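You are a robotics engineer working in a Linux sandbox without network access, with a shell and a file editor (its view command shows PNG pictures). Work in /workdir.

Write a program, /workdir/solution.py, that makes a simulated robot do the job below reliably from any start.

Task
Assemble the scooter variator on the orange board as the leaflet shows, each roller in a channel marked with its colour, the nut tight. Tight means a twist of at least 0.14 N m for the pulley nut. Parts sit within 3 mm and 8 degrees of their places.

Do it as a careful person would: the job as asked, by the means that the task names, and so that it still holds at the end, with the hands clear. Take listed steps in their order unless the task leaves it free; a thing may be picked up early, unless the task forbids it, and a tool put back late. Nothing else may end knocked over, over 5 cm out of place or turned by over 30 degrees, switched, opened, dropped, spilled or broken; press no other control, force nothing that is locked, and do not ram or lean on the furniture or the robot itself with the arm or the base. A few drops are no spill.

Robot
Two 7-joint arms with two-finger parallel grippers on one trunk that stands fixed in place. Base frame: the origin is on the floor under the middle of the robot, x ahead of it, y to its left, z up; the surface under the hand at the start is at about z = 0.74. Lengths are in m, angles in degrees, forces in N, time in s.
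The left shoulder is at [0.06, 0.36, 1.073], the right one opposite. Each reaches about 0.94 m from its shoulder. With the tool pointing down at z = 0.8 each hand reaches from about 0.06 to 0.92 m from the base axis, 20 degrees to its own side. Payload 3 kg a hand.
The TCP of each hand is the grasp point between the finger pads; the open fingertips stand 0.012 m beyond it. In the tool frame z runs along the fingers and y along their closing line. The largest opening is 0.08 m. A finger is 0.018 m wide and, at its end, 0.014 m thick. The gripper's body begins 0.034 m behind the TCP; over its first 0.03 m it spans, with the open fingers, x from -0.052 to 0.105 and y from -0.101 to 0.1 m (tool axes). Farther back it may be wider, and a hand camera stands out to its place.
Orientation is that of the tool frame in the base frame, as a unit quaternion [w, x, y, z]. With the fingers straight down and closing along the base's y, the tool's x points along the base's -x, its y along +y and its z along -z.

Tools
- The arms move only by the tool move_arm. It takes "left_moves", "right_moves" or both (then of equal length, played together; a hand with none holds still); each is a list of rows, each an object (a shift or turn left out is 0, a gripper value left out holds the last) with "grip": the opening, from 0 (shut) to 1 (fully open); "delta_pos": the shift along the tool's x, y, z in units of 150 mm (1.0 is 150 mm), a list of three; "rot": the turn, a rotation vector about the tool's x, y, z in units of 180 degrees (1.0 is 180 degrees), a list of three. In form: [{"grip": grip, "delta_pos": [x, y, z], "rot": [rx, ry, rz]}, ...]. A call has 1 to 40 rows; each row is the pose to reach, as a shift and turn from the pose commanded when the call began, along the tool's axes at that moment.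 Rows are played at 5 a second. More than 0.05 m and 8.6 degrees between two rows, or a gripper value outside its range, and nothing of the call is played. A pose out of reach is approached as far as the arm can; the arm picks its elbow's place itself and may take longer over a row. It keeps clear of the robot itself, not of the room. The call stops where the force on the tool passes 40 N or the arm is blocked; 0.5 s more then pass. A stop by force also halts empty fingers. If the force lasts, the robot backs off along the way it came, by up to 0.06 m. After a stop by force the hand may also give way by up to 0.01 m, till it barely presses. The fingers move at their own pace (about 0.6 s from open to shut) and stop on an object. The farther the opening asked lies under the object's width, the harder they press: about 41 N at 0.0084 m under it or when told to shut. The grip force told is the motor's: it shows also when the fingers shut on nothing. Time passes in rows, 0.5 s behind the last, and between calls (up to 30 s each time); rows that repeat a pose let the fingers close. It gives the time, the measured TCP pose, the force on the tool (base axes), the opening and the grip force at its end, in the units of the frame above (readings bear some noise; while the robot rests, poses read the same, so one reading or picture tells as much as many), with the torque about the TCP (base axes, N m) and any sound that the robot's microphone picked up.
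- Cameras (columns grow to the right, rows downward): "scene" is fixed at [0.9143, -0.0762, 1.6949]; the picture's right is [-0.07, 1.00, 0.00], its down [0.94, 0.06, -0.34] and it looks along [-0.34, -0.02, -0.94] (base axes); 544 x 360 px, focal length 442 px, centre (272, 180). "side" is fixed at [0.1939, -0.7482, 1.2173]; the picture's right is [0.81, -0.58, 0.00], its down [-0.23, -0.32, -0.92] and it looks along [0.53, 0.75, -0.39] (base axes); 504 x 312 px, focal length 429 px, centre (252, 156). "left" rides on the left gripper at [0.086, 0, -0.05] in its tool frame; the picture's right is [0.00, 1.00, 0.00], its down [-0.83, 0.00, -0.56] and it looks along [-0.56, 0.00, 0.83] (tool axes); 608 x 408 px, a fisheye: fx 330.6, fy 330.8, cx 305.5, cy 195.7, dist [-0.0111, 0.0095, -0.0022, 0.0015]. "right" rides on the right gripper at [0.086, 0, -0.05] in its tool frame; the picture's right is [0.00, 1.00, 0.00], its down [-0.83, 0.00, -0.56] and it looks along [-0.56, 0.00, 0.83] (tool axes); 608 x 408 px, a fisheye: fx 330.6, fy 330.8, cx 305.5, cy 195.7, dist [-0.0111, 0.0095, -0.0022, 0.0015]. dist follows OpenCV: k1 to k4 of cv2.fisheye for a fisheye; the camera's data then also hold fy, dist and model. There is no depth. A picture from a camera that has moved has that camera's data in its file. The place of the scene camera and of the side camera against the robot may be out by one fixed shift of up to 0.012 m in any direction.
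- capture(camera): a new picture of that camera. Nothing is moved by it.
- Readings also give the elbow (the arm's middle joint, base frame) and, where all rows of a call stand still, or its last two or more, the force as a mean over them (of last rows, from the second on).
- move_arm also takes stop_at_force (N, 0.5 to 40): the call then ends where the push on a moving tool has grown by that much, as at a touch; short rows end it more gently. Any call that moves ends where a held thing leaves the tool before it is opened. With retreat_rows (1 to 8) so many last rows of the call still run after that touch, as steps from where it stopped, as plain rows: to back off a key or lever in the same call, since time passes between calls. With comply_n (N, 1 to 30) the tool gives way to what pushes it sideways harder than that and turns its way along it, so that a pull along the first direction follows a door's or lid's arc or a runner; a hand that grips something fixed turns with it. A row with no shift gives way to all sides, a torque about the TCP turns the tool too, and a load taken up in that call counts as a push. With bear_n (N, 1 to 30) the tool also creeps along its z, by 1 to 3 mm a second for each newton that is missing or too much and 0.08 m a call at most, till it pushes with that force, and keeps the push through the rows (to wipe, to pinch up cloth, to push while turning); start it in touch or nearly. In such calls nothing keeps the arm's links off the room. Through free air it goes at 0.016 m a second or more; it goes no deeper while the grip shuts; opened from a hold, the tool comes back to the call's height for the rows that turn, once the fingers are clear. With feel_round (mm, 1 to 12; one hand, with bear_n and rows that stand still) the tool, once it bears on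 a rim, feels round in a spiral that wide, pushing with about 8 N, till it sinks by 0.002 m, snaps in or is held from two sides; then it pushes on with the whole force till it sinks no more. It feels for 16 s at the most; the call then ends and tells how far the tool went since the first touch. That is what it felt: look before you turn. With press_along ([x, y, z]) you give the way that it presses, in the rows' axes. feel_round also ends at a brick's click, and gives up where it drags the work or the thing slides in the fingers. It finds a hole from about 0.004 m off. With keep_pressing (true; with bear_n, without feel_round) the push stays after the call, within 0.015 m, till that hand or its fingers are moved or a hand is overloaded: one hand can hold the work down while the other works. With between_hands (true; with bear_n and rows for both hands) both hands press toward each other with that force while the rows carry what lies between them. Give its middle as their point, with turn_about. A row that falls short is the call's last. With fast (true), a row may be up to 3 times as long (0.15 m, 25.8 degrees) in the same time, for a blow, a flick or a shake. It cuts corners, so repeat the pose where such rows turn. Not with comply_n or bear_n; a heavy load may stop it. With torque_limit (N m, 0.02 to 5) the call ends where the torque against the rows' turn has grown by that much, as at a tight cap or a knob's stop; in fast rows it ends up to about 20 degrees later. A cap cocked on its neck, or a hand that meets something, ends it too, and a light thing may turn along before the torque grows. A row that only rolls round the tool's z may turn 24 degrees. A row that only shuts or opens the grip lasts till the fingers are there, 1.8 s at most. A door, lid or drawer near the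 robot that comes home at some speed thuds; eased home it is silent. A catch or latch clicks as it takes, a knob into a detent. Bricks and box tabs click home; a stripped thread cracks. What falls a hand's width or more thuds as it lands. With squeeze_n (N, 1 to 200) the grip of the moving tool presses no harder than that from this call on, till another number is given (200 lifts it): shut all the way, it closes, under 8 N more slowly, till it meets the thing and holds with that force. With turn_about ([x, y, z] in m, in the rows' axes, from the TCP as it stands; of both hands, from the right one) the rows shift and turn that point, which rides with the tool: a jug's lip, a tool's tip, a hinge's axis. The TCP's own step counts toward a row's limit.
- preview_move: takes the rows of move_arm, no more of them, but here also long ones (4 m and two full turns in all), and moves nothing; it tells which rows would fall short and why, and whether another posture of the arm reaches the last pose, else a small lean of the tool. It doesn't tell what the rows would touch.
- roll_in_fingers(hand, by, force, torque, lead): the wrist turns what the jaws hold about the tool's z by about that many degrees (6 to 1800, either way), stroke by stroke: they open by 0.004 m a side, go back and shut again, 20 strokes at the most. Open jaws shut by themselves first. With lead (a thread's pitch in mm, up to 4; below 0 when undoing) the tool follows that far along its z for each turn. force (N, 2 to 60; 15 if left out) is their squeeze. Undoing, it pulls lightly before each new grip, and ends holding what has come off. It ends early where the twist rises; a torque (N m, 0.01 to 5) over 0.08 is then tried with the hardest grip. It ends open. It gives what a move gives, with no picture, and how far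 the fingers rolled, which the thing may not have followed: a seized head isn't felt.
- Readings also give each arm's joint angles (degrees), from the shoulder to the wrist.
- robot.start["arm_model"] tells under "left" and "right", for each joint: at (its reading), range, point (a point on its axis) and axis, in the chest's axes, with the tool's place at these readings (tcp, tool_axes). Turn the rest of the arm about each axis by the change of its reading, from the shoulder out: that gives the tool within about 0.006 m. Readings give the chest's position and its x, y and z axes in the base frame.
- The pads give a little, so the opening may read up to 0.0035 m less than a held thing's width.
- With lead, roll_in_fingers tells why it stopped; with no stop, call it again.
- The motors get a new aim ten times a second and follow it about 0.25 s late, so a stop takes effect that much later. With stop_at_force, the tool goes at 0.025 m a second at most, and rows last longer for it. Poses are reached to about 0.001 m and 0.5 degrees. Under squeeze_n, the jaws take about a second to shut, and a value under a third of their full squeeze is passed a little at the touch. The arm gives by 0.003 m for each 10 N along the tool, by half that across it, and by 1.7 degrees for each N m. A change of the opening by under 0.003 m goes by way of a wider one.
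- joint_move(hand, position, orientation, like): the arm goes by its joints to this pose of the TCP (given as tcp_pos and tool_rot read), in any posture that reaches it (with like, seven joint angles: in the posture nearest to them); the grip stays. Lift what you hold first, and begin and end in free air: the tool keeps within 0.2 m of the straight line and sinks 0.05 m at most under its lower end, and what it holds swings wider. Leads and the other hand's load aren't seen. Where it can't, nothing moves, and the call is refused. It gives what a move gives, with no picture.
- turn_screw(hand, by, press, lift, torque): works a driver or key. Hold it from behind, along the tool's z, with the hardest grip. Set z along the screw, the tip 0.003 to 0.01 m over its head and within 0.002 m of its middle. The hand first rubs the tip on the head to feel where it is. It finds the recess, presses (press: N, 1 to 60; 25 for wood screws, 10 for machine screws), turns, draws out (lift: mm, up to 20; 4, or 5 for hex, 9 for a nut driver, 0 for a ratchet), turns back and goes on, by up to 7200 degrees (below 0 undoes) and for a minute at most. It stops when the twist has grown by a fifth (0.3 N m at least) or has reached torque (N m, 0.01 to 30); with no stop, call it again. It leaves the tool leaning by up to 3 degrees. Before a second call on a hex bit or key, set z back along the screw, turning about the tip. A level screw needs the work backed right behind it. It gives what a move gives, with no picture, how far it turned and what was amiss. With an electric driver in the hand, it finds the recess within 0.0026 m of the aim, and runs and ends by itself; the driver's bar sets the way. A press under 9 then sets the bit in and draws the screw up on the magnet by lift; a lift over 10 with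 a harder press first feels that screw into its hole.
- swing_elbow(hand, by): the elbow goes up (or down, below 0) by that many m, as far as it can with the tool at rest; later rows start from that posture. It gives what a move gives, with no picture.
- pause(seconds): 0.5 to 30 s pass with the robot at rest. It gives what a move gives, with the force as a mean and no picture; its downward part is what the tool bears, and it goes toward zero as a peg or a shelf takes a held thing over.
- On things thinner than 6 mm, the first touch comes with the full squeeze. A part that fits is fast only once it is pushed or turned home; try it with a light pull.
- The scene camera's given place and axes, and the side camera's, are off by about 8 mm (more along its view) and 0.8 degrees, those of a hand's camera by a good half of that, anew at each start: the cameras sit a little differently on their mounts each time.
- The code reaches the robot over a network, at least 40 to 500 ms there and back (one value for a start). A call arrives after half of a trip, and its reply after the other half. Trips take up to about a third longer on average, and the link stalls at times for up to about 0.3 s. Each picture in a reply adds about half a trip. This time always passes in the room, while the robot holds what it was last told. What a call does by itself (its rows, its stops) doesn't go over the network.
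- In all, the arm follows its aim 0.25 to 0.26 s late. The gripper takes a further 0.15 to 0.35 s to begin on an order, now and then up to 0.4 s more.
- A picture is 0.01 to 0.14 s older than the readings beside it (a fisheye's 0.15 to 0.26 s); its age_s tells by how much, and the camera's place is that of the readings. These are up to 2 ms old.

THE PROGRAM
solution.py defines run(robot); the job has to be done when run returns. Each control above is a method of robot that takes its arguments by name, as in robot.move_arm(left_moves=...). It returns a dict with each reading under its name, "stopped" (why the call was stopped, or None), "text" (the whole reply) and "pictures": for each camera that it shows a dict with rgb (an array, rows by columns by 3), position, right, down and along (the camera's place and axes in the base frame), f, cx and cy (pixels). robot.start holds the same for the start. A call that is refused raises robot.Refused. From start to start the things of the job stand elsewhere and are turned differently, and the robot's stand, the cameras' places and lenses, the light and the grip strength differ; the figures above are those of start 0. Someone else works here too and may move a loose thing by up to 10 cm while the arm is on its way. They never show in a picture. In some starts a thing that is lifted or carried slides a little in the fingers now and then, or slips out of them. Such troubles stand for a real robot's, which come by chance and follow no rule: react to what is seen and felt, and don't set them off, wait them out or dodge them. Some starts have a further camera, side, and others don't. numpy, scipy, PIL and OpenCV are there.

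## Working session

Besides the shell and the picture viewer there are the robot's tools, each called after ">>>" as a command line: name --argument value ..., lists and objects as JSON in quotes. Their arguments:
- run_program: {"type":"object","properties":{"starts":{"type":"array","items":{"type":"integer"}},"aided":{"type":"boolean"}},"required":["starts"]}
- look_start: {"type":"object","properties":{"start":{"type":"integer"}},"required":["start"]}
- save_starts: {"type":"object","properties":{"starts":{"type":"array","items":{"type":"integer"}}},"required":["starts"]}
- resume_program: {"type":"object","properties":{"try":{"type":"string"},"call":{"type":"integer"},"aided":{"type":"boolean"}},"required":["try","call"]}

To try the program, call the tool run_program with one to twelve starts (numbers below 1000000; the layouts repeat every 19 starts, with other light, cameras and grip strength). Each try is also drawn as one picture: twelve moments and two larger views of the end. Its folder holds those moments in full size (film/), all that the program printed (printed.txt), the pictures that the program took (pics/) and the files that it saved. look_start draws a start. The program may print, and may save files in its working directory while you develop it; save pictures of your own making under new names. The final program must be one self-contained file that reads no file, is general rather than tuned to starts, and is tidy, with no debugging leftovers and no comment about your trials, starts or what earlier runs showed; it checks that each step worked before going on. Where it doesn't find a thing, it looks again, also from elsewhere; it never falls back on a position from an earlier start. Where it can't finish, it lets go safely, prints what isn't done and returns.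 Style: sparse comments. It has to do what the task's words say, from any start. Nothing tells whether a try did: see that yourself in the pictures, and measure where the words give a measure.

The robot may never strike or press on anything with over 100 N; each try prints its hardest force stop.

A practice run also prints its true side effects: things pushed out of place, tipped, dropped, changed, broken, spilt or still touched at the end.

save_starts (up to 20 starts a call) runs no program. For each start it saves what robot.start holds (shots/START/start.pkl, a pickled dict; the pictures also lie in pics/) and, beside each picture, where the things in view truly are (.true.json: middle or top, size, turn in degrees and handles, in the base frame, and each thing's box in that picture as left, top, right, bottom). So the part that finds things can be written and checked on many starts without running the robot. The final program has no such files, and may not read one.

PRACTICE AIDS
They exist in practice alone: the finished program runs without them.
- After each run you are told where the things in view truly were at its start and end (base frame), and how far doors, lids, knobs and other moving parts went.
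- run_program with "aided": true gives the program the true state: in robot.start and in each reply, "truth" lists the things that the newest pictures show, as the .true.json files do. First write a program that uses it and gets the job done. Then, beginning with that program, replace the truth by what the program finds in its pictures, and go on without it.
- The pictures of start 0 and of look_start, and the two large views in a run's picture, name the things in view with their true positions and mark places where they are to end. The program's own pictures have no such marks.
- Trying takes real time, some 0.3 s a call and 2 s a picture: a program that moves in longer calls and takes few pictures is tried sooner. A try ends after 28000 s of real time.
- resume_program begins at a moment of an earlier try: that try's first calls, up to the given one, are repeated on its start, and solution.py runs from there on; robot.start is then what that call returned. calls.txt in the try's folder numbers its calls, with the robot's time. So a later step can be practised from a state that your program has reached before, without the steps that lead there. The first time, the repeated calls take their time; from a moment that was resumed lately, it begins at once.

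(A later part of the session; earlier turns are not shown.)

```bash
cd /workdir/dev; cat src/8_bench.py
```

```text
# ---------------------------------------------------------------- the bench

# The camera's x, y and z and the hand's tilt, for the left arm; the second and third pair serve for stereo.
SURVEY = ((0.42, 0.10, 1.05, 20), (0.42, 0.36, 1.05, 20), (0.66, 0.42, 1.10, 10), (0.66, 0.34, 1.10, 10),
          (0.58, 0.14, 1.09, -10), (0.58, 0.06, 1.09, -10), (0.62, 0.10, 1.05, 20))
SURVEY_SHIFTS = 0, 0.03, -0.03, 0.06, 0.015, -0.015, 0.045
# The wrist's twist and the hand's tilt.
CALIBRATION = ((-120, 20), (-45, -22), (45, 25), (120, -10), (100, 20), (15, -22), (-60, 22), (-105, -12),
               (-15, 28), (60, -20), (120, 8), (0, 0), (-120, 0), (-45, -22), (45, 25))
TALLEST_PART = TABLE + 0.058
# Parts that show a level circle: its radius and its height over the table.
DISCS = (RAMP_PLATE, 58.5, 19), (RAMP_PLATE, 58.5, 3), (DRIVE_SLEEVE, 10, 56), (DRIVE_SLEEVE, 10, 44)


class Lead:
    """A place that may hold a part."""

    def __init__(self, place, promise):
        self.place, self.promise, self.looks = place, promise, 0


class Bench:
    """What stands where, and the ways to find out."""

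    def __init__(self, robot):
        self.arms = [Arm(robot, side) for side in ("left", "right")]
        self.ground = self.clutter = np.full(FLOOR_PLAN.shape, TABLE, np.float32)
        self.pulley = self.board = None
        self.loose, self.steps, self.phantoms = [], [], []
        self.surveys = 0
        self.nut_tight = False

    @property
    def seats(self):
        return [seat for step in self.steps for seat in step]

    def missing(self):
        known = self.loose + [arm.load for arm in self.arms if arm.load]
        return Counter(seat.kind for seat in self.seats if not seat.filled) - Counter(part.kind for part in known)

    def bodies(self, without=None):
        fixed = [Body(shape, pose) for shape, pose in ((PULLEY, self.pulley), (BOARD, self.board)) if pose is not None]
        seated = [Part(seat.kind, self.pulley @ seat.pose) for seat in self.seats if seat.filled]
        return fixed + seated + [part for part in self.loose if part is not without]

    def landscape(self, give):
        """The heights of all but the parts, with the clutter (cloth, mostly) taken as so many mm smaller than it looks."""
        return np.maximum(self.ground, cv2.erode(self.clutter, np.ones((2 * give + 1,) * 2)))

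    def terrain(self, without=None, floor=0.0, give=0):
        return Terrain(self.landscape(give), self.bodies(without), floor)

    def support(self):
        """What a loose part may lie on."""
        return Terrain(self.landscape(22), [Body(STAND, self.pulley), Body(BOARD, self.board)] + self.loose)

    def add(self, part):
        """Notes a loose part, and takes its blurred image out of the background."""
        if all(distance(part.pose, body.pose) > (0.012 if body.shape is part.shape else 0.005) for body in self.bodies()):
            self.loose.append(part)
            points = apply(part.pose, part.shape.sparse_cloud)
            low, high = cells(points.min(0) - 0.02), cells(points.max(0) + 0.02)
            patch = self.clutter[low[0]:high[0], low[1]:high[1]]
            patch[patch < points[:, 2].max() + 0.008] = TABLE

    # ---- moving about

    def park(self, arm):
        arm.follow(route(arm, arm.rest, arm.gap, self.terrain(floor=TALLEST_PART)))
        if arm.cramped:
            arm.straighten()

    def travel(self, arm, target, gap=None):
        for other in self.arms:
            if other is not arm and distance(other.pose, other.rest) > 0.03:
                self.park(other)
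        if arm.cramped and not arm.load and distance(arm.pose, target) > 0.1:
            self.park(arm)
        floor = TALLEST_PART if not arm.load and np.linalg.norm((target - arm.aim)[:2, 3]) > 0.08 else 0.0
        terrain, widest = self.terrain(floor=floor), max(arm.gap, gap or 0)
        way = route(arm, target, widest, terrain)
        if terrain.room(apply(target, HAND_CLOUD), 10) < 0:
            arm.go(way[:-1], gap=gap)
            way = way[-1:]
        arm.go(way, gap=gap, **({"stop_at_force": 10} if len(way) == 1 else {}))

    def arm_for(self, place):
        """The arm that holds something, or else the nearer one, with a preference for the one at work."""
        return min(self.arms, key=lambda arm: np.linalg.norm(place - arm.shoulder) - 9 * bool(arm.load)
                   - 0.1 * (distance(arm.pose, arm.rest) > 0.03))

    def glance(self, arm, place, earlier=(), **options):
        target = viewpoint(arm, place, self.terrain(floor=TALLEST_PART), earlier, **options)
        self.travel(arm, target, None if arm.load else 0)
        return arm.look()

    def glances(self, place, count, known=(), **options):
        """So many new views of the place from different sides, as far as they can be had."""
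        views, arm = [], self.arm_for(place)
        for _ in range(count):
            try:
                views.append(self.glance(arm, place, [view.eye for view in [*known, *views]], **options))
            except Trouble as trouble:
                if trouble.place is not None:
                    raise
        return views

    # ---- the pulley

    @property
    def hub(self):
        return apply(self.pulley, 0.085 * Z)

    def set_pulley(self, pose):
        """Of the three poses that differ only in the stand, takes the one nearest to the last."""
        if self.pulley is not None:
            pose = min((pose @ frame(turn(Z, yaw)) for yaw in THIRDS), key=lambda p: twist_between(p, self.pulley))
        self.pulley = pose

    def occluders(self, view):
        held = [Body(arm.load.shape, view.tool @ arm.load.pose) for arm in self.arms if arm.load]
        return [body for body in self.bodies() if body.shape is not PULLEY] + held

    def refit_pulley(self, view):
        """Corrects the pulley's pose by this view, and tells whether it showed the pulley where it was."""
        fit = refine(PULLEY, self.pulley, [view], self.occluders(view), widths=(5, 4, 2.5, 1.5, 1.5),
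                     spread=np.array([2 * MM] * 3 + [0.01, 0.01, 0.02]))
        if fit.quality < 0.5 or fit.count < 80:
            return False
        self.pulley = fit.pose
        return True

    def find_pulley_again(self):
        riders = [Rider(seat.kind.shape, seat.pose) for seat in self.seats if seat.filled]
        shape = Shape(PULLEY.solids + riders, [PULLEY.edges], PULLEY.barrels)
        views = []
        for reach in (0.2, 0.28, 0.2, 0.28):
            views.append(self.glance(self.arm_for(self.hub), self.hub, [view.eye for view in views], reach=reach))
            if self.refit_pulley(views[-1]):
                return
            fit = find_pulley(views[-1:], nearby(self.hub, 0.2), shape)
            if fit.quality > LIKELY:
                self.set_pulley(fit.pose)
        raise Trouble("the pulley can't be made out")

    def calibrate(self, arm):
        """Finds how the arm's camera is mounted, from views of the pulley; returns those views."""
        views, poses = [], []
        for twist, tilt in CALIBRATION:
            try:
                view = self.glance(arm, self.hub, reach=0.19, twists=[twist, twist * 0.8], tilts=[tilt, tilt * 0.6])
            except Trouble:
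                continue
            fit = find_pulley([view], nearby(self.hub, 0.16))
            if fit.quality < 0.55:
                continue
            self.set_pulley(fit.pose)
            views, poses = views + [view], poses + [self.pulley]
            while len(views) >= 4:
                mount, pulley, error, doubt = calibrate(arm.mount, views, poses)
                if error < 1.3 and doubt < 0.8 * MM:
                    arm.mount[:], arm.calibrated, self.pulley = mount, True, pulley
                    return views
                if error < 1.3:
                    break
                views, poses = views[1:], poses[1:]
        raise Trouble(f"the {arm.side} camera's views of the pulley don't agree")

    # ---- the loose parts

    def survey(self):
        """Looks over the whole table afresh, each time from a little elsewhere."""
        if self.surveys == len(SURVEY_SHIFTS):
            raise Stuck("not everything was found on the table")
        views, pairs, shift = [], [], SURVEY_SHIFTS[self.surveys]
        self.surveys += 1
        for arm in self.arms:
            for x, y, z, tilt in SURVEY:
                R = attitude(0, tilt)
                self.travel(arm, frame(R, (x - abs(shift), y * arm.sign + shift, z) - R @ arm.mount[:3, 3]), 0)
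                views.append(arm.look())
            pairs += [views[-5:-3][::-arm.sign], views[-3:-1][::-arm.sign]]
        if not self.steps:
            fit = find_pulley(views)
            if fit.quality < 0.25:
                raise Trouble("the pulley wasn't found")
            self.pulley = fit.pose
            self.clutter = background(pairs, self.pulley)
            close = [view for arm in self.arms if not arm.calibrated for view in self.calibrate(arm)]
            if refine(PULLEY, self.pulley, views, widths=(1.5,)).quality < 0.3:
                raise Trouble("the pulley was moved during the survey")
            self.steps = make_seats(sort_channels(self.pulley, views + close))
            views += close
        else:
            self.find_pulley_again()
        self.board = find_board(views, [Body(PULLEY, self.pulley)]).pose
        leaflet = find_leaflet(views, self.board, [Body(PULLEY, self.pulley)])
        self.ground, self.clutter = fixtures(self.board, leaflet), background(pairs, self.pulley, leaflet)
        self.search(views, WORKSPACE, 45)

    def close_views(self, place, views, fresh):
        """Two close views of the place from different sides; new ones are taken if need be, and kept in views."""
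        near = [view for view in clearest(views, place, 8, self.bodies()) if np.linalg.norm(view.eye - place) < 0.225]
        known = near[:1] + [view for view in near[1:] if angle(view.eye - place, near[0].eye - place) > 25][:1]
        taken = self.glances(place, 2 if fresh else 2 - len(known), known)
        views += taken
        return (known + taken)[-2:] if len(known + taken) > 1 else clearest(views, place, 2, self.bodies())

    def still_there(self, part, views):
        others = self.bodies(without=part)
        views = [view for view in clearest(views, part.place, 2, others) if np.linalg.norm(view.eye - part.place) < 0.4]
        fit = refine(part.shape, part.pose, views, others, widths=(2.5, 1.5), spread=LOOSE / 10)
        return fit.count < 40 or fit.quality > 0.38

    def leads(self, views, area, count):
        """Places in the area that may hold a part, each with how well one fits there in these views."""
        others, support = self.bodies(), self.support()
        places = [(place, [kind]) for kind, radius, height in DISCS if kind in self.missing()
                  for place in find_discs(views, radius * MM, TABLE + height * MM, 7 if kind is RAMP_PLATE else 2, area)]
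        spots = spot(views, self.terrain(), [Body(PULLEY, self.pulley)], self.board, area, count)
        places += [(place, KINDS[1:]) for place in [*apply(self.board, HOLDERS), *spots]]
        leads, likely = [], list(self.loose)
        for place, kinds in places:
            free = np.linalg.norm((place - self.hub)[:2]) > 0.065 and support.under(place, 1) < TALLEST_PART
            if free and inside(area, place) and not covers(likely, place):
                part, quality = recognise(place, clearest(views, place, 2, others), others, kinds, support)
                leads.append(Lead(part.place if quality > LIKELY else place, max(quality, 0.36)))
                likely += [part] * bool(quality > CERTAIN)
        return leads

    def search(self, views, area, count):
        """Looks closely at whatever stands out in the area, the likeliest first, till no part is missing."""
        self.loose = [part for part in self.loose if not inside(area, part.place) or self.still_there(part, views)]
        leads = self.leads(views, area, count) if self.missing() else []
        for _ in range(count):
            leads, missing = [lead for lead in leads if not covers(self.loose, lead.place)], self.missing()
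            if not leads or not missing:
                break
            lead = max(leads, key=lambda lead: (min(lead.promise, 0.55), -lead.place[1]))
            options = lead.place, self.close_views(lead.place, views, fresh=lead.looks > 0), self.bodies()
            part, quality = recognise(*options, KINDS if RAMP_PLATE in missing else KINDS[1:], self.support())
            if lead.looks and quality < CERTAIN:
                tilted = recognise(*options, list(missing), self.support(), tilted=True)
                part, quality = max((part, quality), tilted, key=lambda guess: guess[1])
            trusted = lead.looks and part and part.kind in missing and not covers(self.phantoms, part.place)
            if quality > (0.5 if trusted else CERTAIN):
                self.add(part)
            lead.promise, lead.looks = (max(quality, 0.3) + min(lead.promise, CERTAIN)) / 2 - 0.02, lead.looks + 1
            if lead.looks == 2:
                leads.remove(lead)

    def look_around(self, place, seats):
        """Finds out what has changed round the place."""
        if np.linalg.norm((place - self.pulley[:3, 3])[:2]) < 0.11 and seats[0].kind in self.missing():
            self.inspect(seats, place)
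            if seats[0].kind not in self.missing():
                return
        middle = np.array([*place[:2], BOARD_TOP])
        views = self.glances(middle, 3, reach=0.27)
        if np.linalg.norm((middle - self.pulley[:3, 3])[:2]) < 0.2:
            self.find_pulley_again()
        if views:
            self.search(views, nearby(middle, 0.14), 10)

    # ---- the seats

    def is_seated(self, seat, views):
        kind, pose, others = seat.kind, self.pulley @ seat.pose, self.bodies()
        starts = [pose @ frame(turn(Z, yaw)) for yaw in (range(0, 60, 10) if kind is PULLEY_NUT else [0])]
        fit = best_fit(kind.shape, starts, views, others, widths=(3, 2, 1.5), spread=np.array([MM] * 3 + [0.03] * 3))
        return (fit.quality > (0.56 if len(views) == 1 else 0.5) and fit.count > 18 * len(views)
                and distance(fit.pose, pose) < 2.2 * MM and has_colour(kind, fit.pose, views, others)
                and (kind is not PULLEY_NUT or self.nut_tight))

    def inspect(self, seats, place):
        """After a part has left the fingers over the pulley: sees whether it is in a seat, or lies on the pulley."""
        self.find_pulley_again()
        middle = self.hub
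        views = self.glances(middle, 3, tilts=(15, 30))
        for seat in seats:
            if not seat.filled and seat.kind in self.missing() and views:
                seat.filled = self.is_seated(seat, views)
        kind, best = seats[0].kind, (None, LIKELY)
        spots = middle + level_shifts(0.05, 0.025)
        spots = spots[np.linalg.norm(spots - middle, axis=1) < 0.06]
        for guess in spots[np.argsort(np.linalg.norm((spots - place)[:, :2], axis=1))]:
            if kind in self.missing() and views and best[1] < CERTAIN:
                heights = self.pulley[2, 3] + MM * np.array((76, 83, 90, 100) if self.steps[4][0].filled else (51, 58, 65, 72))
                found = [recognise(guess, views, self.bodies(), [kind], tilted=tilted, heights=heights) for tilted in (False, True)]
                best = max(best, *found, key=lambda item: item[1])
        if best[0] and kind in self.missing():
            self.add(best[0])
```

```bash
cd /workdir/dev; cat src/9_job.py; cat hook.py build.sh ed.py run4.py lib.py
```

```text
# ---------------------------------------------------------------- the job

PITCH = 1.5 * MM


def squared(held, plan):
    """A part's pose in the tool's frame, once the closing fingers have centred it and turned it square."""
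    R = swing(held[:3, :3] @ plan.closing, Y) @ held[:3, :3]
    return frame(R, (held[0, 3], inverse(plan.grip)[1, 3], held[2, 3]))


class Job(Bench):
    # ---- taking a part

    def plan(self, parts, seats, arms):
        """The best plan that takes one of the parts to a seat, or failing that, to a free spot."""
        terrains = [(part, self.terrain(without=part)) for part in parts]
        plans = [seating_plan(arm, part, terrain, self.pulley, seats) for part, terrain in terrains for arm in arms if seats]
        if not any(plans):
            plans = [staging_plan(arm, part, terrain) for part, terrain in terrains for arm in arms]
        return min(filter(None, plans), key=lambda plan: plan.cost + distance(plan.arm.pose, plan.part.pose), default=None)

    def corner(self, part, arms, gives=(0, 8, 16, 24)):
        """A plan for a part that no plain grip reaches; if need be, the hand brushes the clutter."""
        arm = min(arms, key=lambda arm: np.linalg.norm(part.place - arm.shoulder))
        for give in gives:
            plan = corner_plan(arm, part, self.terrain(without=part, give=give))
            if plan and plan.room > (-MM if give == 24 else 2.5 * MM):
                return plan
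        return None

    def choose(self, seats):
        """A plan for the next part of this step, or for a neighbour that is in its way."""
        parts = [part for part in self.loose if part.kind is seats[0].kind]
        plan = self.plan(parts, seats, self.arms)
        for part in parts:
            plan = plan or self.corner(part, self.arms, gives=[0])
        for part, other in sorted(product(parts, self.loose), key=lambda pair: distance(pair[0].pose, pair[1].pose)):
            if other not in parts and distance(part.pose, other.pose) < 0.07 + other.shape.radius:
                plan = plan or self.plan([other], [], self.arms)
        for part in parts:
            plan = plan or self.corner(part, self.arms, gives=(8, 16, 24))
        if not plan:
            self.doubt(parts[0], "lies where there is no room to grip it")
        return plan

    def doubt(self, part, reason):
        self.loose.remove(part)
        self.phantoms.append(part)
        raise Trouble(f"the {part.kind.name} {reason}", part.place)

    def refit(self, part, views):
        others = self.bodies(without=part)
        fit = refine(part.shape, part.pose, views, others)
        for tilted in (False, True):
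            if fit.quality < CERTAIN:
                fit = max(fit, identify(part.kind, part.place, views, others, tilted), key=lambda f: f.evidence)
        latest = refine(part.shape, fit.pose, views[-1:], others, widths=(1.5,), spread=LOOSE / 100)
        if fit.quality < LIKELY or latest.count > 20 and latest.quality < 0.33:
            self.doubt(part, "isn't where it was")
        part.pose = part.kind.tidy(part.kind.like(fit.pose, part.pose))

    def hover(self, plan, seats):
        """Looks at the part from the side and from over the grip, and plans anew till the two agree."""
        arm, part = plan.arm, plan.part
        over = shifted(part.pose @ plan.grip, 0.05 * Z)
        views = [self.glance(arm, part.place, [(over @ arm.mount)[:3, 3]], near=over)]
        for _ in range(3):
            expected, before = part.pose @ plan.grip, part.pose
            self.travel(arm, shifted(expected, 0.045 * Z), plan.opening)
            views.append(arm.look())
            self.refit(part, views)
            if plan.room is not None and distance(part.pose, before) < 2.5 * MM and twist_between(part.pose, before) < 7:
                plan.grip = inverse(part.pose) @ shifted(expected, (part.pose - before)[:3, 3])
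                return plan
            plan = self.plan([part], seats if part.kind is seats[0].kind else [], [arm]) or self.corner(part, [arm])
            if not plan:
                break
            if distance(part.pose @ plan.grip, expected) < 0.015 and twist_between(part.pose @ plan.grip, expected) < 18:
                return plan
        raise Trouble(f"there is no room to grip the {part.kind.name}")

    def straddle(self, plan):
        """Brings the open fingers down round the part."""
        arm, part = plan.arm, plan.part
        tool = part.pose @ plan.grip
        top = apply(part.pose, part.shape.sparse_cloud)[:, 2].max()
        above = shifted(tool, (top + 3 * MM - apply(tool, finger_cloud(round(plan.opening / MM)))[:, 2].min()) * Z)
        arm.go([shifted(tool, 0.045 * Z), above], gap=plan.opening, **({} if plan.room is None else {"stop_at_force": 10}))
        arm.align(above, within=(1, np.clip((plan.opening - plan.width) / MM / 8, 0.4, 1), 1.5))
        stopped = arm.slide((tool - arm.pose)[2, 3] * Z, step=3 * MM, stop_at_force=5)
        if stopped and distance(arm.pose, tool) > 2.5 * MM:
            arm.failures.append(tool)
            raise Trouble(f"the fingers met something beside the {part.kind.name}", part.place)
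        if not stopped:
            arm.align(tool, within=(0.9, 1, 0.6))

    def take(self, plan):
        arm, part = plan.arm, plan.part
        arm.grip(0)
        if abs(arm.gap - plan.width) > 7 * MM:
            arm.grip(plan.opening)
            arm.failures.append(arm.aim)
            raise Trouble(f"the fingers missed the {part.kind.name}", part.place)
        arm.load = Part(part.kind, squared(inverse(arm.pose) @ part.pose, plan))
        arm.regrip = plan.room is not None
        self.loose.remove(part)
        arm.go([shifted(arm.aim, 0.02 * Z)], step=0.01)

    # ---- putting it in place

    def check_load(self, arm, view):
        """Corrects the held part's pose by the view, and tells whether it has slid in the fingers."""
        load, others = arm.load, self.bodies()
        held = view.tool @ load.pose
        options = dict(axes=view.tool[:3, :3], spread=np.array([0.2 * MM, 0.03 * MM, MM, 0.002, 0.02, 0.002]))
        fit = refine(load.shape, held, [view], others, **options)
        if fit.quality < CERTAIN:
            slides = [view.tool @ frame(turn(Y, tilt), (x * MM, 0, z * MM) + load.pose[:3, 3]) @ frame(load.pose[:3, :3])
                      for x, z, tilt in product((-4, 0, 4), (-3, 0, 3, 6), (-20, -10, 0, 10, 20))]
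            other = best_fit(load.shape, slides, [view], others, **dict(options, spread=options["spread"] * (5, 1, 2, 1, 4, 1)))
            if other.quality > max(fit.quality + 0.15, CERTAIN) and other.count > 0.7 * fit.count:
                fit = other
        if fit.quality < LIKELY:
            return False
        load.pose = inverse(view.tool) @ fit.pose
        return distance(fit.pose, held) > 1.5 * MM or twist_between(fit.pose, held) > 4

    def deliver(self, arm, seats):
        load, seat = arm.load, None
        centred = load.kind is not PULLEY_NUT or abs(load.place[0]) < 1.8 * MM
        if load.kind is seats[0].kind and centred and not arm.regrip:
            _, goal, seat = delivery(arm, load.kind, inverse(load.pose), arm.gap, self.pulley, seats, self.terrain())
        if seat:
            self.put(arm, seat, goal)
        else:
            self.stage(arm)

    def put(self, arm, seat, goal):
        kind = seat.kind

        def tool_at(height, outward=0.0, aside=0.0):
            """The tool's pose with the part so far over its seat, outward of it, and to the side, round the shaft."""
            pose = shifted(goal, height * Z + outward * unit(goal[:3, 3] * (1, 1, 0)))
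            return self.pulley @ frame(turn(Z, np.degrees(aside / 0.045))) @ pose @ inverse(arm.load.pose)

        def height():
            return (arm.pose - tool_at(0))[:3, 3] @ self.pulley[:3, 2]

        terrain = self.terrain()
        entry = next(h for h in np.arange(release_height(tool_at(0), arm.gap, terrain) + 3 * MM, 0.3, MM / 2)
                     if terrain.room(apply(tool_at(h) @ arm.load.pose, kind.shape.sparse_cloud), 3) > 2 * MM)
        inward = -1.5 * MM * (kind is SLIDE_GUIDE)
        for aside in np.array([0, 0, 0.7, -0.7, 1.4, -1.4]) * MM:
            self.travel(arm, tool_at(entry + 12 * MM))
            view = arm.look()
            slid = self.check_load(arm, view)
            if not self.refit_pulley(view):
                before = self.pulley
                self.find_pulley_again()
                if distance(before, self.pulley) > 4 * MM:
                    return
                self.travel(arm, tool_at(entry + 12 * MM))
            if slid:
                return
            arm.align(tool_at(entry, inward, aside), within=kind.within)
            if kind is PULLEY_NUT:
                return self.start_nut(arm, seat)
            up = self.pulley[:3, 2]
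            release = release_height(tool_at(0), arm.gap, self.terrain())
            release += 4 * MM if kind is DRIVE_SLEEVE else -MM if release < MM else 0
            stages = [(3.5 * MM, inward), (3.5 * MM, 0.3 * MM)] if inward else []
            path = [tool_at(*stage, aside) for stage in stages + [(release, 0.3 * MM * bool(inward))]]
            bias = (arm.aim - tool_at(entry, inward, aside))[:3, 3]
            arm.follow([shifted(pose, bias - up * (bias @ up)) for pose in path], step=2.5 * MM, stop_at_force=6)
            for size in (1, 1.4, 1.8, 2.2) * (kind in (DRIVE_SLEEVE, RAMP_PLATE, THICK_WASHER)):
                if height() > kind.drop:
                    self.coax(arm, size)
            if height() < kind.drop:
                if height() < release - 0.5 * MM:
                    arm.slide((release - height()) * up)
                break
            arm.go([tool_at(entry + 12 * MM)], step=0.01)
        else:
            arm.regrip = True
            raise Trouble(f"the {kind.name} jams over its seat")
        self.let_go(arm, up)
        self.confirm(arm, seat)

    def confirm(self, arm, seat):
        view = arm.look()
        self.refit_pulley(view)
        seat.filled = self.is_seated(seat, [view])
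        if not seat.filled:
            raise Trouble(f"the {seat.kind.name} isn't seen in its seat", (self.pulley @ seat.pose)[:3, 3])

    def coax(self, arm, size):
        """Bears lightly on a part that has caught on an edge, and works it about on the shaft."""
        held = inverse(self.pulley) @ arm.aim
        poses = [self.pulley @ frame(turn(Z, 1.2 * size * np.sin(a)), 0.6 * size * MM * np.sin([2 * a, 3 * a, 0])) @ held
                 for a in np.linspace(0, 2 * np.pi, 19)]
        arm.follow(poses, bear_n=4, press_along=(-held[2, :3]).tolist())

    def start_nut(self, arm, seat):
        arm.slide(-0.014 * self.pulley[:3, 2], step=2 * MM, stop_at_force=4)
        height = (inverse(self.pulley) @ arm.pose @ arm.load.pose)[2, 3]
        if height > SHAFT_TOP + 3 * MM:
            raise Trouble("the nut doesn't sit on the shaft's tip")
        arm.load = None
        self.screw_down(arm, seat, height)

    def screw_down(self, arm, seat, height):
        """Rolls the nut down from that height till it is tight, and keeps the fingers on it as it goes."""
        up, home = self.pulley[:3, 2], seat.pose[2, 3]
        for _ in range(10):
            rolled, self.nut_tight = arm.roll(720, np.clip((height - home) / 2, 0.2 * MM, PITCH) / MM)
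            height = max(home, height - PITCH * rolled / 360)
            if self.nut_tight:
                break
            R = swing(arm.aim[:3, 2], -up) @ arm.aim[:3, :3]
            arm.align(frame(R, apply(self.pulley, (height - 3.8 * MM + FINGERTIP) * Z)), within=0.7)
        self.let_go(arm, up)
        self.confirm(arm, seat)

    def let_go(self, arm, up=Z):
        arm.load, arm.regrip = None, False
        arm.grip(arm.gap + SLACK + 1.5 * MM)
        arm.go([shifted(arm.aim, 0.015 * up)], step=0.008)
        arm.go([shifted(arm.aim, 0.035 * up)], gap=0.06)

    def stage(self, arm):
        """Puts the held part down on a free spot."""
        load, terrain = arm.load, self.terrain()
        place = free_spot(terrain, arm.aim[:3, 3])
        _, goal = set_down(arm, load.kind, inverse(load.pose), arm.gap, place, terrain)
        tool = arm.twisted(place + 0.05 * Z, 0) if goal is None else goal @ inverse(load.pose)
        tool = shifted(tool, -terrain.clearance(tool, arm.gap, 1, load) * Z * (goal is None))
        self.travel(arm, shifted(tool, 0.04 * Z))
        arm.follow([tool], step=5 * MM, stop_at_force=4)
        if arm.pose[2, 3] > tool[2, 3] + 4 * MM:
            low, high = cells(place - 0.03), cells(place + 0.03)
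            self.clutter[low[0]:high[0], low[1]:high[1]] = place[2] + (arm.pose - tool)[2, 3]
            raise Trouble(f"something lies where the {load.kind.name} was to be put down")
        self.loose.append(Part(load.kind, arm.pose @ load.pose))
        self.let_go(arm)

    # ---- the whole of it

    def back_off(self):
        for arm in self.arms:
            if arm.pose[2, 3] < TABLE + 0.15:
                arm.follow([shifted(arm.aim, 0.03 * Z)], step=0.01)

    def fetch(self, seats):
        plan = self.hover(self.choose(seats), seats)
        self.straddle(plan)
        local = inverse(self.pulley) @ plan.part.pose
        if plan.part.kind is PULLEY_NUT and np.hypot(*local[:2, 3]) < 2.5 * MM:
            self.loose.remove(plan.part)
            self.screw_down(plan.arm, seats[0], local[2, 3])
        else:
            self.take(plan)

    def advance(self, seats, trouble):
        """Does the next thing toward filling these seats."""
        if trouble:
            self.back_off()
        holder = next((arm for arm in self.arms if arm.load), None)
        if holder:
            self.deliver(holder, seats)
        elif seats and trouble and trouble.place is not None:
            self.look_around(trouble.place, seats)
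        elif seats and any(part.kind is seats[0].kind for part in self.loose):
            self.fetch(seats)
        else:
            self.survey()

    def persist(self, done, step=()):
        trouble = None
        for _ in range(14 + 8 * len(step)):
            if done():
                return
            try:
                self.advance([seat for seat in step if not seat.filled], trouble)
                trouble = None
            except Trouble as error:
                print(f"{error}; trying again")
                trouble = error
        if not done():
            raise Stuck(trouble or "a step keeps going wrong")

    def assemble(self):
        self.persist(lambda: self.steps)
        for step in self.steps:
            self.persist(lambda: all(seat.filled for seat in step), step)

    def finish(self):
        """Empties the hands and takes them clear."""
        for arm in self.arms:
            with suppress(Trouble):
                if arm.load:
                    self.stage(arm)
            with suppress(Trouble):
                if arm.load:
                    arm.slide(-0.3 * Z, stop_at_force=4)
                    self.let_go(arm)
            with suppress(Trouble):
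                self.park(arm)


def run(robot):
    job = Job(robot)
    try:
        job.assemble()
        print("the variator is assembled and the nut is tight")
    except Exception as reason:
        undone = Counter(seat.kind.name for seat in job.seats if not seat.filled)
        print(f"not finished ({reason}); not fitted: {dict(undone) or 'any part'}")
    job.finish()


# ================= DEV
import pickle, time, json, traceback, sys
NAMES={'yellow roller':YELLOW_ROLLER,'blue roller':BLUE_ROLLER,'drive sleeve':DRIVE_SLEEVE,'slide guide':SLIDE_GUIDE,'ramp plate':RAMP_PLATE,'thick washer':THICK_WASHER,'pulley nut':PULLEY_NUT}
SHAPES={id(PULLEY):'pulley',id(GUIDE):'guide',id(PLATE):'plate',id(NUT):'nut',id(BOARD):'board',id(ROLLER):'roller',id(SLEEVE):'sleeve',id(WASHER):'washer'}
np.set_printoptions(precision=1,suppress=True,linewidth=170)
cv2.setNumThreads(1)
VIEWS=[]; SPY=[None]; JOB=[None]
LOGF=open('log.txt','w')
def log(*a): print(*a,file=LOGF,flush=True)
def pp(T): return f"{np.round(T[:3,3]*1000,1)} r{np.round(np.degrees(rotation_vector(T[:3,:3])),1)}"
def vn(views): return ','.join(str(getattr(v,'n','?')) for v in views[-4:])
def stamp(): return f"#{SPY[0].n} t={SPY[0].t:.0f} cpu={time.process_time():.0f}"
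def true_near(place):
    T=[t for t in (SPY[0].truth or []) if 'centre' in t]
    if not T: return ''
    t=min(T,key=lambda t:np.linalg.norm(np.array(t['centre'])-place))
    return f"<{t['name']} {(np.array(t['centre'])-place)*1000} tilt {t.get('tilt')}>"
class Spy:
    def __init__(s,r): s._r=r; s.start=r.start; s.Refused=r.Refused; s.n=0; s.t=0; s.truth=r.start.get('truth'); SPY[0]=s
    def __getattr__(s,k):
        f=getattr(s._r,k)
        def g(**kw):
            try: r=f(**kw)
            except s.Refused as e:
                log('  REFUSED',k,e); raise
            s.n+=1; s.t=r.get('time') or s.t; s.last=r
            if 'truth' in r: s.truth=r['truth']
            h='left' if 'left_moves' in kw or kw.get('hand')=='left' else 'right'
            if k=='roll_in_fingers': log(f'  #{s.n} roll lead={kw["lead"]:.2f} rolled={r.get("fingers rolled")} z={r[h+"_tcp_pos"][2]*1000:.1f} gap={r[h+"_finger_gap"]} {r["stopped"]}')
            elif r.get('stopped') or 'bear_n' in kw or k=='joint_move': log(f'  #{s.n} {k} stopped={str(r["stopped"])[:60]} F={r.get(h+"_contact_force")} gap={r.get(h+"_finger_gap")} at {r.get(h+"_tcp_pos")}')
            if 'out of reach' in r.get('text',''): log('  REACH',[l for l in r['text'].split('\n') if 'reach' in l],r[h+'_joint angles'])
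            return r
        return g
def wrap(owner,name,after=None,before=None):
    f=getattr(owner,name) if owner else globals()[name]
    def g(*a,**k):
        if before: before(*a,**k)
        r=f(*a,**k)
        if after: after(r,*a,**k)
        return r
    if owner: setattr(owner,name,g)
    else: globals()[name]=g
def _look(v,s):
    VIEWS.append(dict(pic=f'{SPY[0].n+1:03d}_{s.side}.png',f=v.focal,c=v.centre,dist=v.dist,tool=v.tool,gap=s.gap,side=s.side,mount=v.mount.copy(),truth=SPY[0].truth,
        pulley=JOB[0].pulley,board=JOB[0].board,loose=[(p.kind.name,p.pose) for p in JOB[0].loose],filled=[q.filled for q in JOB[0].seats],seats=[q.pose for q in JOB[0].seats],load=s.load and (s.load.kind.name,s.load.pose))); v.n=len(VIEWS)-1
    if v.n%10==0: pickle.dump(VIEWS,open('views.pkl','wb'))
wrap(Arm,'look',_look)
def _refine(f,shape,start,views,*a,**k):
    c=sys._getframe(2).f_code.co_name
    if c in('check_load','refit_pulley','refit','survey'): log(f'  {c} v{vn(views)} q={f.quality:.2f} n={f.count} d={pp(inverse(start)@f.pose)}')
wrap(None,'refine',_refine)
def _best(f,shape,poses,views,*a,**k):
    c=sys._getframe(2).f_code.co_name
    if c in('is_seated','check_load'): log(f'  {c} {SHAPES.get(id(shape))} v{vn(views)} q={f.quality:.2f} n={f.count} local={(inverse(JOB[0].pulley)@f.pose)[:3,3]*1000} d={distance(f.pose,poses[0])*1000:.1f} {true_near(f.pose[:3,3])}')
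wrap(None,'best_fit',_best)
wrap(None,'recognise',lambda r,place,views,others,kinds,support=None,**k: log(f'  recognise {place[:2]*1000} v{vn(views)} {k.get("tilted","")} -> {r[0] and r[0].kind.name} q={r[1]:.2f} {true_near(r[0].place if r[0] else place)}'))
wrap(None,'find_pulley',lambda f,views,*a,**k: log(f'  find_pulley v{vn(views)} q={f.quality:.2f} n={f.count} {pp(f.pose)}'))
wrap(None,'calibrate',lambda r,*a: log(f'  calibrate err={r[2]:.2f} doubt={r[3]*1000:.2f} mount {pp(inverse(NOMINAL_MOUNT)@r[0])} pulley {pp(r[1])}'))
wrap(None,'make_seats',lambda r,c: log('  channels',c))
wrap(None,'find_board',lambda r,*c: log(f'  board q={r.quality:.2f}',pp(r.pose)))
wrap(Bench,'add',lambda r,s,p: log(f'  ADD {p.kind.name} {pp(p.pose)} {"" if p in s.loose else "REJECTED"}'))
wrap(Bench,'search',lambda r,s,*a: log(f'SEARCHED {stamp()} missing',{k.name:n for k,n in s.missing().items()}))
for n in('survey','find_pulley_again','inspect'): wrap(Bench,n,before=lambda s,*a,n=n: log(n.upper(),stamp()))
wrap(Bench,'look_around',before=lambda s,p,*a: log('LOOK_AROUND',stamp(),p*1000))
def _plan(p): return f'{p.part.kind.name} {p.arm.side} at {p.part.place*1000} cost {p.cost:.1f} width {p.width*1000:.1f} open {p.opening*1000:.1f} lean {lean(p.part.pose@p.grip):.0f} twist {p.arm.twist(p.part.pose@p.grip):.0f}'
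wrap(Job,'choose',lambda p,*a: log('CHOOSE',stamp(),_plan(p)))
wrap(Job,'hover',lambda p,*a: log('  hover',_plan(p),true_near(p.part.place)))
wrap(Job,'take',lambda r,s,p: log(f'  took gap {p.arm.gap*1000:.1f} load {p.arm.load.pose[:3,3]*1000}'))
wrap(Job,'put',before=lambda s,arm,seat,goal: log('PUT',stamp(),seat.kind.name,goal[:3,3]*1000))
wrap(Job,'stage',before=lambda s,arm: log('STAGE',stamp(),arm.load.kind.name))
def _let(s,arm,*a):
    if arm.load: log(f'  let_go at local {(inverse(s.pulley)@arm.pose@arm.load.pose)[:3,3]*1000} gap {arm.gap*1000:.1f}')
wrap(Job,'let_go',before=_let)
_align=Arm.align
def align(s,T,**k):
    n=s.robot.n; _align(s,T,**k); log(f"  align {s.robot.n-n} err {(inverse(T)@s.pose)[:3,3]*1000}")
Arm.align=align
_init=Trouble.__init__
def init(s,m,place=None):
    _init(s,m,place)
    if 'clear view' in m: return log('  noview')
    NT[0]+=1; log('TROUBLE',stamp(),m,None if place is None else place*1000)
    if 'out of reach' in m: log('   ',SPY[0].last.get('text','')[:900].replace('\n',' | '))
NT=[0]; CAP_T,CAP_N=1700,9
_adv=Job.advance
def advance(s,*a):
    if SPY[0].t>CAP_T or NT[0]>=CAP_N: raise Stuck('DEV CAP')
    _adv(s,*a)
Job.advance=advance
wrap(None,'background',lambda g,*a: np.savez_compressed('ground.npz',g=g))
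Trouble.__init__=init
wrap(Job,'__init__',lambda r,s,*a: JOB.__setitem__(0,s))
_assemble=Job.assemble
def assemble(s):
    try: _assemble(s)
    except Exception:
        log(traceback.format_exc()); raise
Job.assemble=assemble
_run=run
def run(robot):
    try: _run(Spy(robot))
    finally:
        log('END',stamp()); pickle.dump(VIEWS,open('views.pkl','wb'))
#!/bin/bash
# usage: build.sh [extra dev files]
cd /workdir && cat dev/src/*.py > solution.py
for f in "$@"; do cat "dev/$f" >> solution.py; done
python3 -m py_compile solution.py && rm -rf __pycache__ && wc -l solution.py
def sub(path, a, b, n=1):
    path='/workdir/dev/src/'+[f for f in __import__('os').listdir('/workdir/dev/src') if f.startswith(str(path))][0]
    s=open(path).read()
    assert s.count(a)>=1, (path, a)
    assert n!=1 or s.count(a)==1, (path,a,s.count(a))
    open(path,'w').write(s.replace(a,b))
def cut(path,a,b,new):
    path='/workdir/dev/src/'+[f for f in __import__('os').listdir('/workdir/dev/src') if f.startswith(str(path))][0]
    s=open(path).read(); i=s.index(a); j=s.index(b,i+1) if b else len(s)
    open(path,'w').write(s[:i]+new+s[j:])


# DEV: only clear the tight corners
def _assemble_corners(s):
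    s.persist(lambda: s.steps)
    pickle.dump((s.board,s.ground,s.clutter,s.pulley,[(p.kind.name,p.pose) for p in s.loose]),open('state.pkl','wb'))
    for p in sorted(s.loose,key=lambda p:p.kind is not DRIVE_SLEEVE):
        if 'roller' in p.kind.name: continue
        for attempt in range(3):
            try:
                keep=s.loose; s.loose=[q for q in keep if 'roller' not in q.kind.name]
                plain=s.plan([p],[],s.arms); s.loose=keep
                if plain or p not in s.loose: break
                plan=s.corner(p,s.arms); log('CORNER',stamp(),plan and (_plan(plan),plan.room))
                if not plan: break
                plan=s.hover(plan,[Seat(p.kind,None)] if False else [q for q in s.seats if q.kind is p.kind]); s.straddle(plan); plan.arm.look(); s.take(plan); plan.arm.look(); s.stage(plan.arm); plan.arm.look()
                break
            except Trouble as e:
                print(e); s.back_off()
_assemble=_assemble_corners
import glob,pickle,sys,time
sys.path.insert(0,'/workdir/dev')
for f in sorted(glob.glob('/workdir/dev/src/*.py')): exec(compile(open(f).read(),f,'exec'),globals())
from mont import mont
np.set_printoptions(precision=2,suppress=True,linewidth=170)
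cv2.setNumThreads(1)
def qR(q):
    w,x,y,z=np.array(q)/np.linalg.norm(q)
    return np.array([[1-2*(y*y+z*z),2*(x*y-w*z),2*(x*z+w*y)],[2*(x*y+w*z),1-2*(x*x+z*z),2*(y*z-w*x)],[2*(x*z-w*y),2*(y*z+w*x),1-2*(x*x+y*y)]])
def load(run):
    o=pickle.load(open(f'/workdir/runs/{run}/out.pkl','rb')); M={h:NOMINAL_MOUNT.copy() for h in('left','right')}; V=[]
    for e in o:
        n,h,r,p=e[:4]
        v=View(p,frame(qR(r[h+'_tool_rot']),r[h+'_tcp_pos']),r[h+'_finger_gap'],M[h]); v.name=n; v.hand=h; v.truth=e[4] if len(e)>4 else r.get('truth'); V.append(v)
    return V,M
def overlay(view,bodies,scale=2,box=None,others=()):
    im=cv2.resize(view.rgb,None,fx=scale,fy=scale,interpolation=cv2.INTER_CUBIC)
    for b in bodies:
        e=visible_edges(b.shape,b.pose,view,others)
        if len(e):
            for u in view.project(e[:,:3]): cv2.circle(im,tuple(np.round((u+.5)*scale-.5).astype(int).tolist()),1,(0,255,0),-1)
    if box:
        c=(view.project(bodies[0].place)*scale).astype(int); b=box*scale; im=cv2.copyMakeBorder(im,2*b,2*b,2*b,2*b,cv2.BORDER_CONSTANT); c=np.clip(c,-b,view.size*scale+b)+2*b
        im=im[c[1]-b:c[1]+b,c[0]-b:c[0]+b]
    return np.ascontiguousarray(im[::-1,::-1])
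def yawof(T): return np.degrees(np.arctan2(T[1,0],T[0,0]))
def views(run):
    V=[]
    for i,d in enumerate(pickle.load(open(f'/workdir/runs/{run}/views.pkl','rb'))):
        v=View(dict(rgb=d['rgb'],f=d['f'][0],fy=d['f'][1],cx=d['c'][0],cy=d['c'][1],dist=d['dist']),d['tool'],d['gap'],d['mount']); v.n=i; v.hand=d['side']; v.truth=d['truth']; V.append(v)
    last={v.hand:v.mount for v in V}
    for v in V: v.mount=last[v.hand]
    return V
def show(V,cols=3,scale=1.0,out='a'): mont([np.ascontiguousarray(v.rgb[::-1,::-1]) if isinstance(v,View) else v for v in V],f'/workdir/pics/{out}.png',cols,scale)
def views2(run,which=None):
    V=[]; D=pickle.load(open(glob.glob(f'/workdir/runs/{run}/views.pkl')[0],'rb'))
    last={d['side']:d['mount'] for d in D}
    files=sorted((f for f in glob.glob(f'/workdir/runs/{run}/pics/*.png') if '/000_' not in f),key=lambda f:int(f.split('/')[-1].split('_')[0]))
    for i,d in enumerate(D):
        if which is not None and i not in which: V.append(None); continue
        rgb=cv2.imread(files[i])[...,::-1]
        v=View(dict(rgb=rgb,f=d['f'][0],fy=d['f'][1],cx=d['c'][0],cy=d['c'][1],dist=d['dist']),d['tool'],d['gap'],last[d['side']]); v.n=i; v.hand=d['side']; v.truth=d['truth']; v.d=d; V.append(v)
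    return V
BYNAME={k.name:k for k in KINDS}
def bench(v):
    b=Job.__new__(Job); d=v.d; b.arms=[]; b.pulley=d['pulley']; b.board=d['board']; b.loose=[Part(BYNAME[n],p) for n,p in d['loose']]; b.nut_tight=True
    b.ground=b.clutter=np.full(FLOOR_PLAN.shape,TABLE,np.float32); b.steps=make_seats(list(SIXTHS)) if d['seats'] else []
    for s,p,f in zip(b.seats,d['seats'],d['filled']): s.pose=p; s.filled=f
    return b
```

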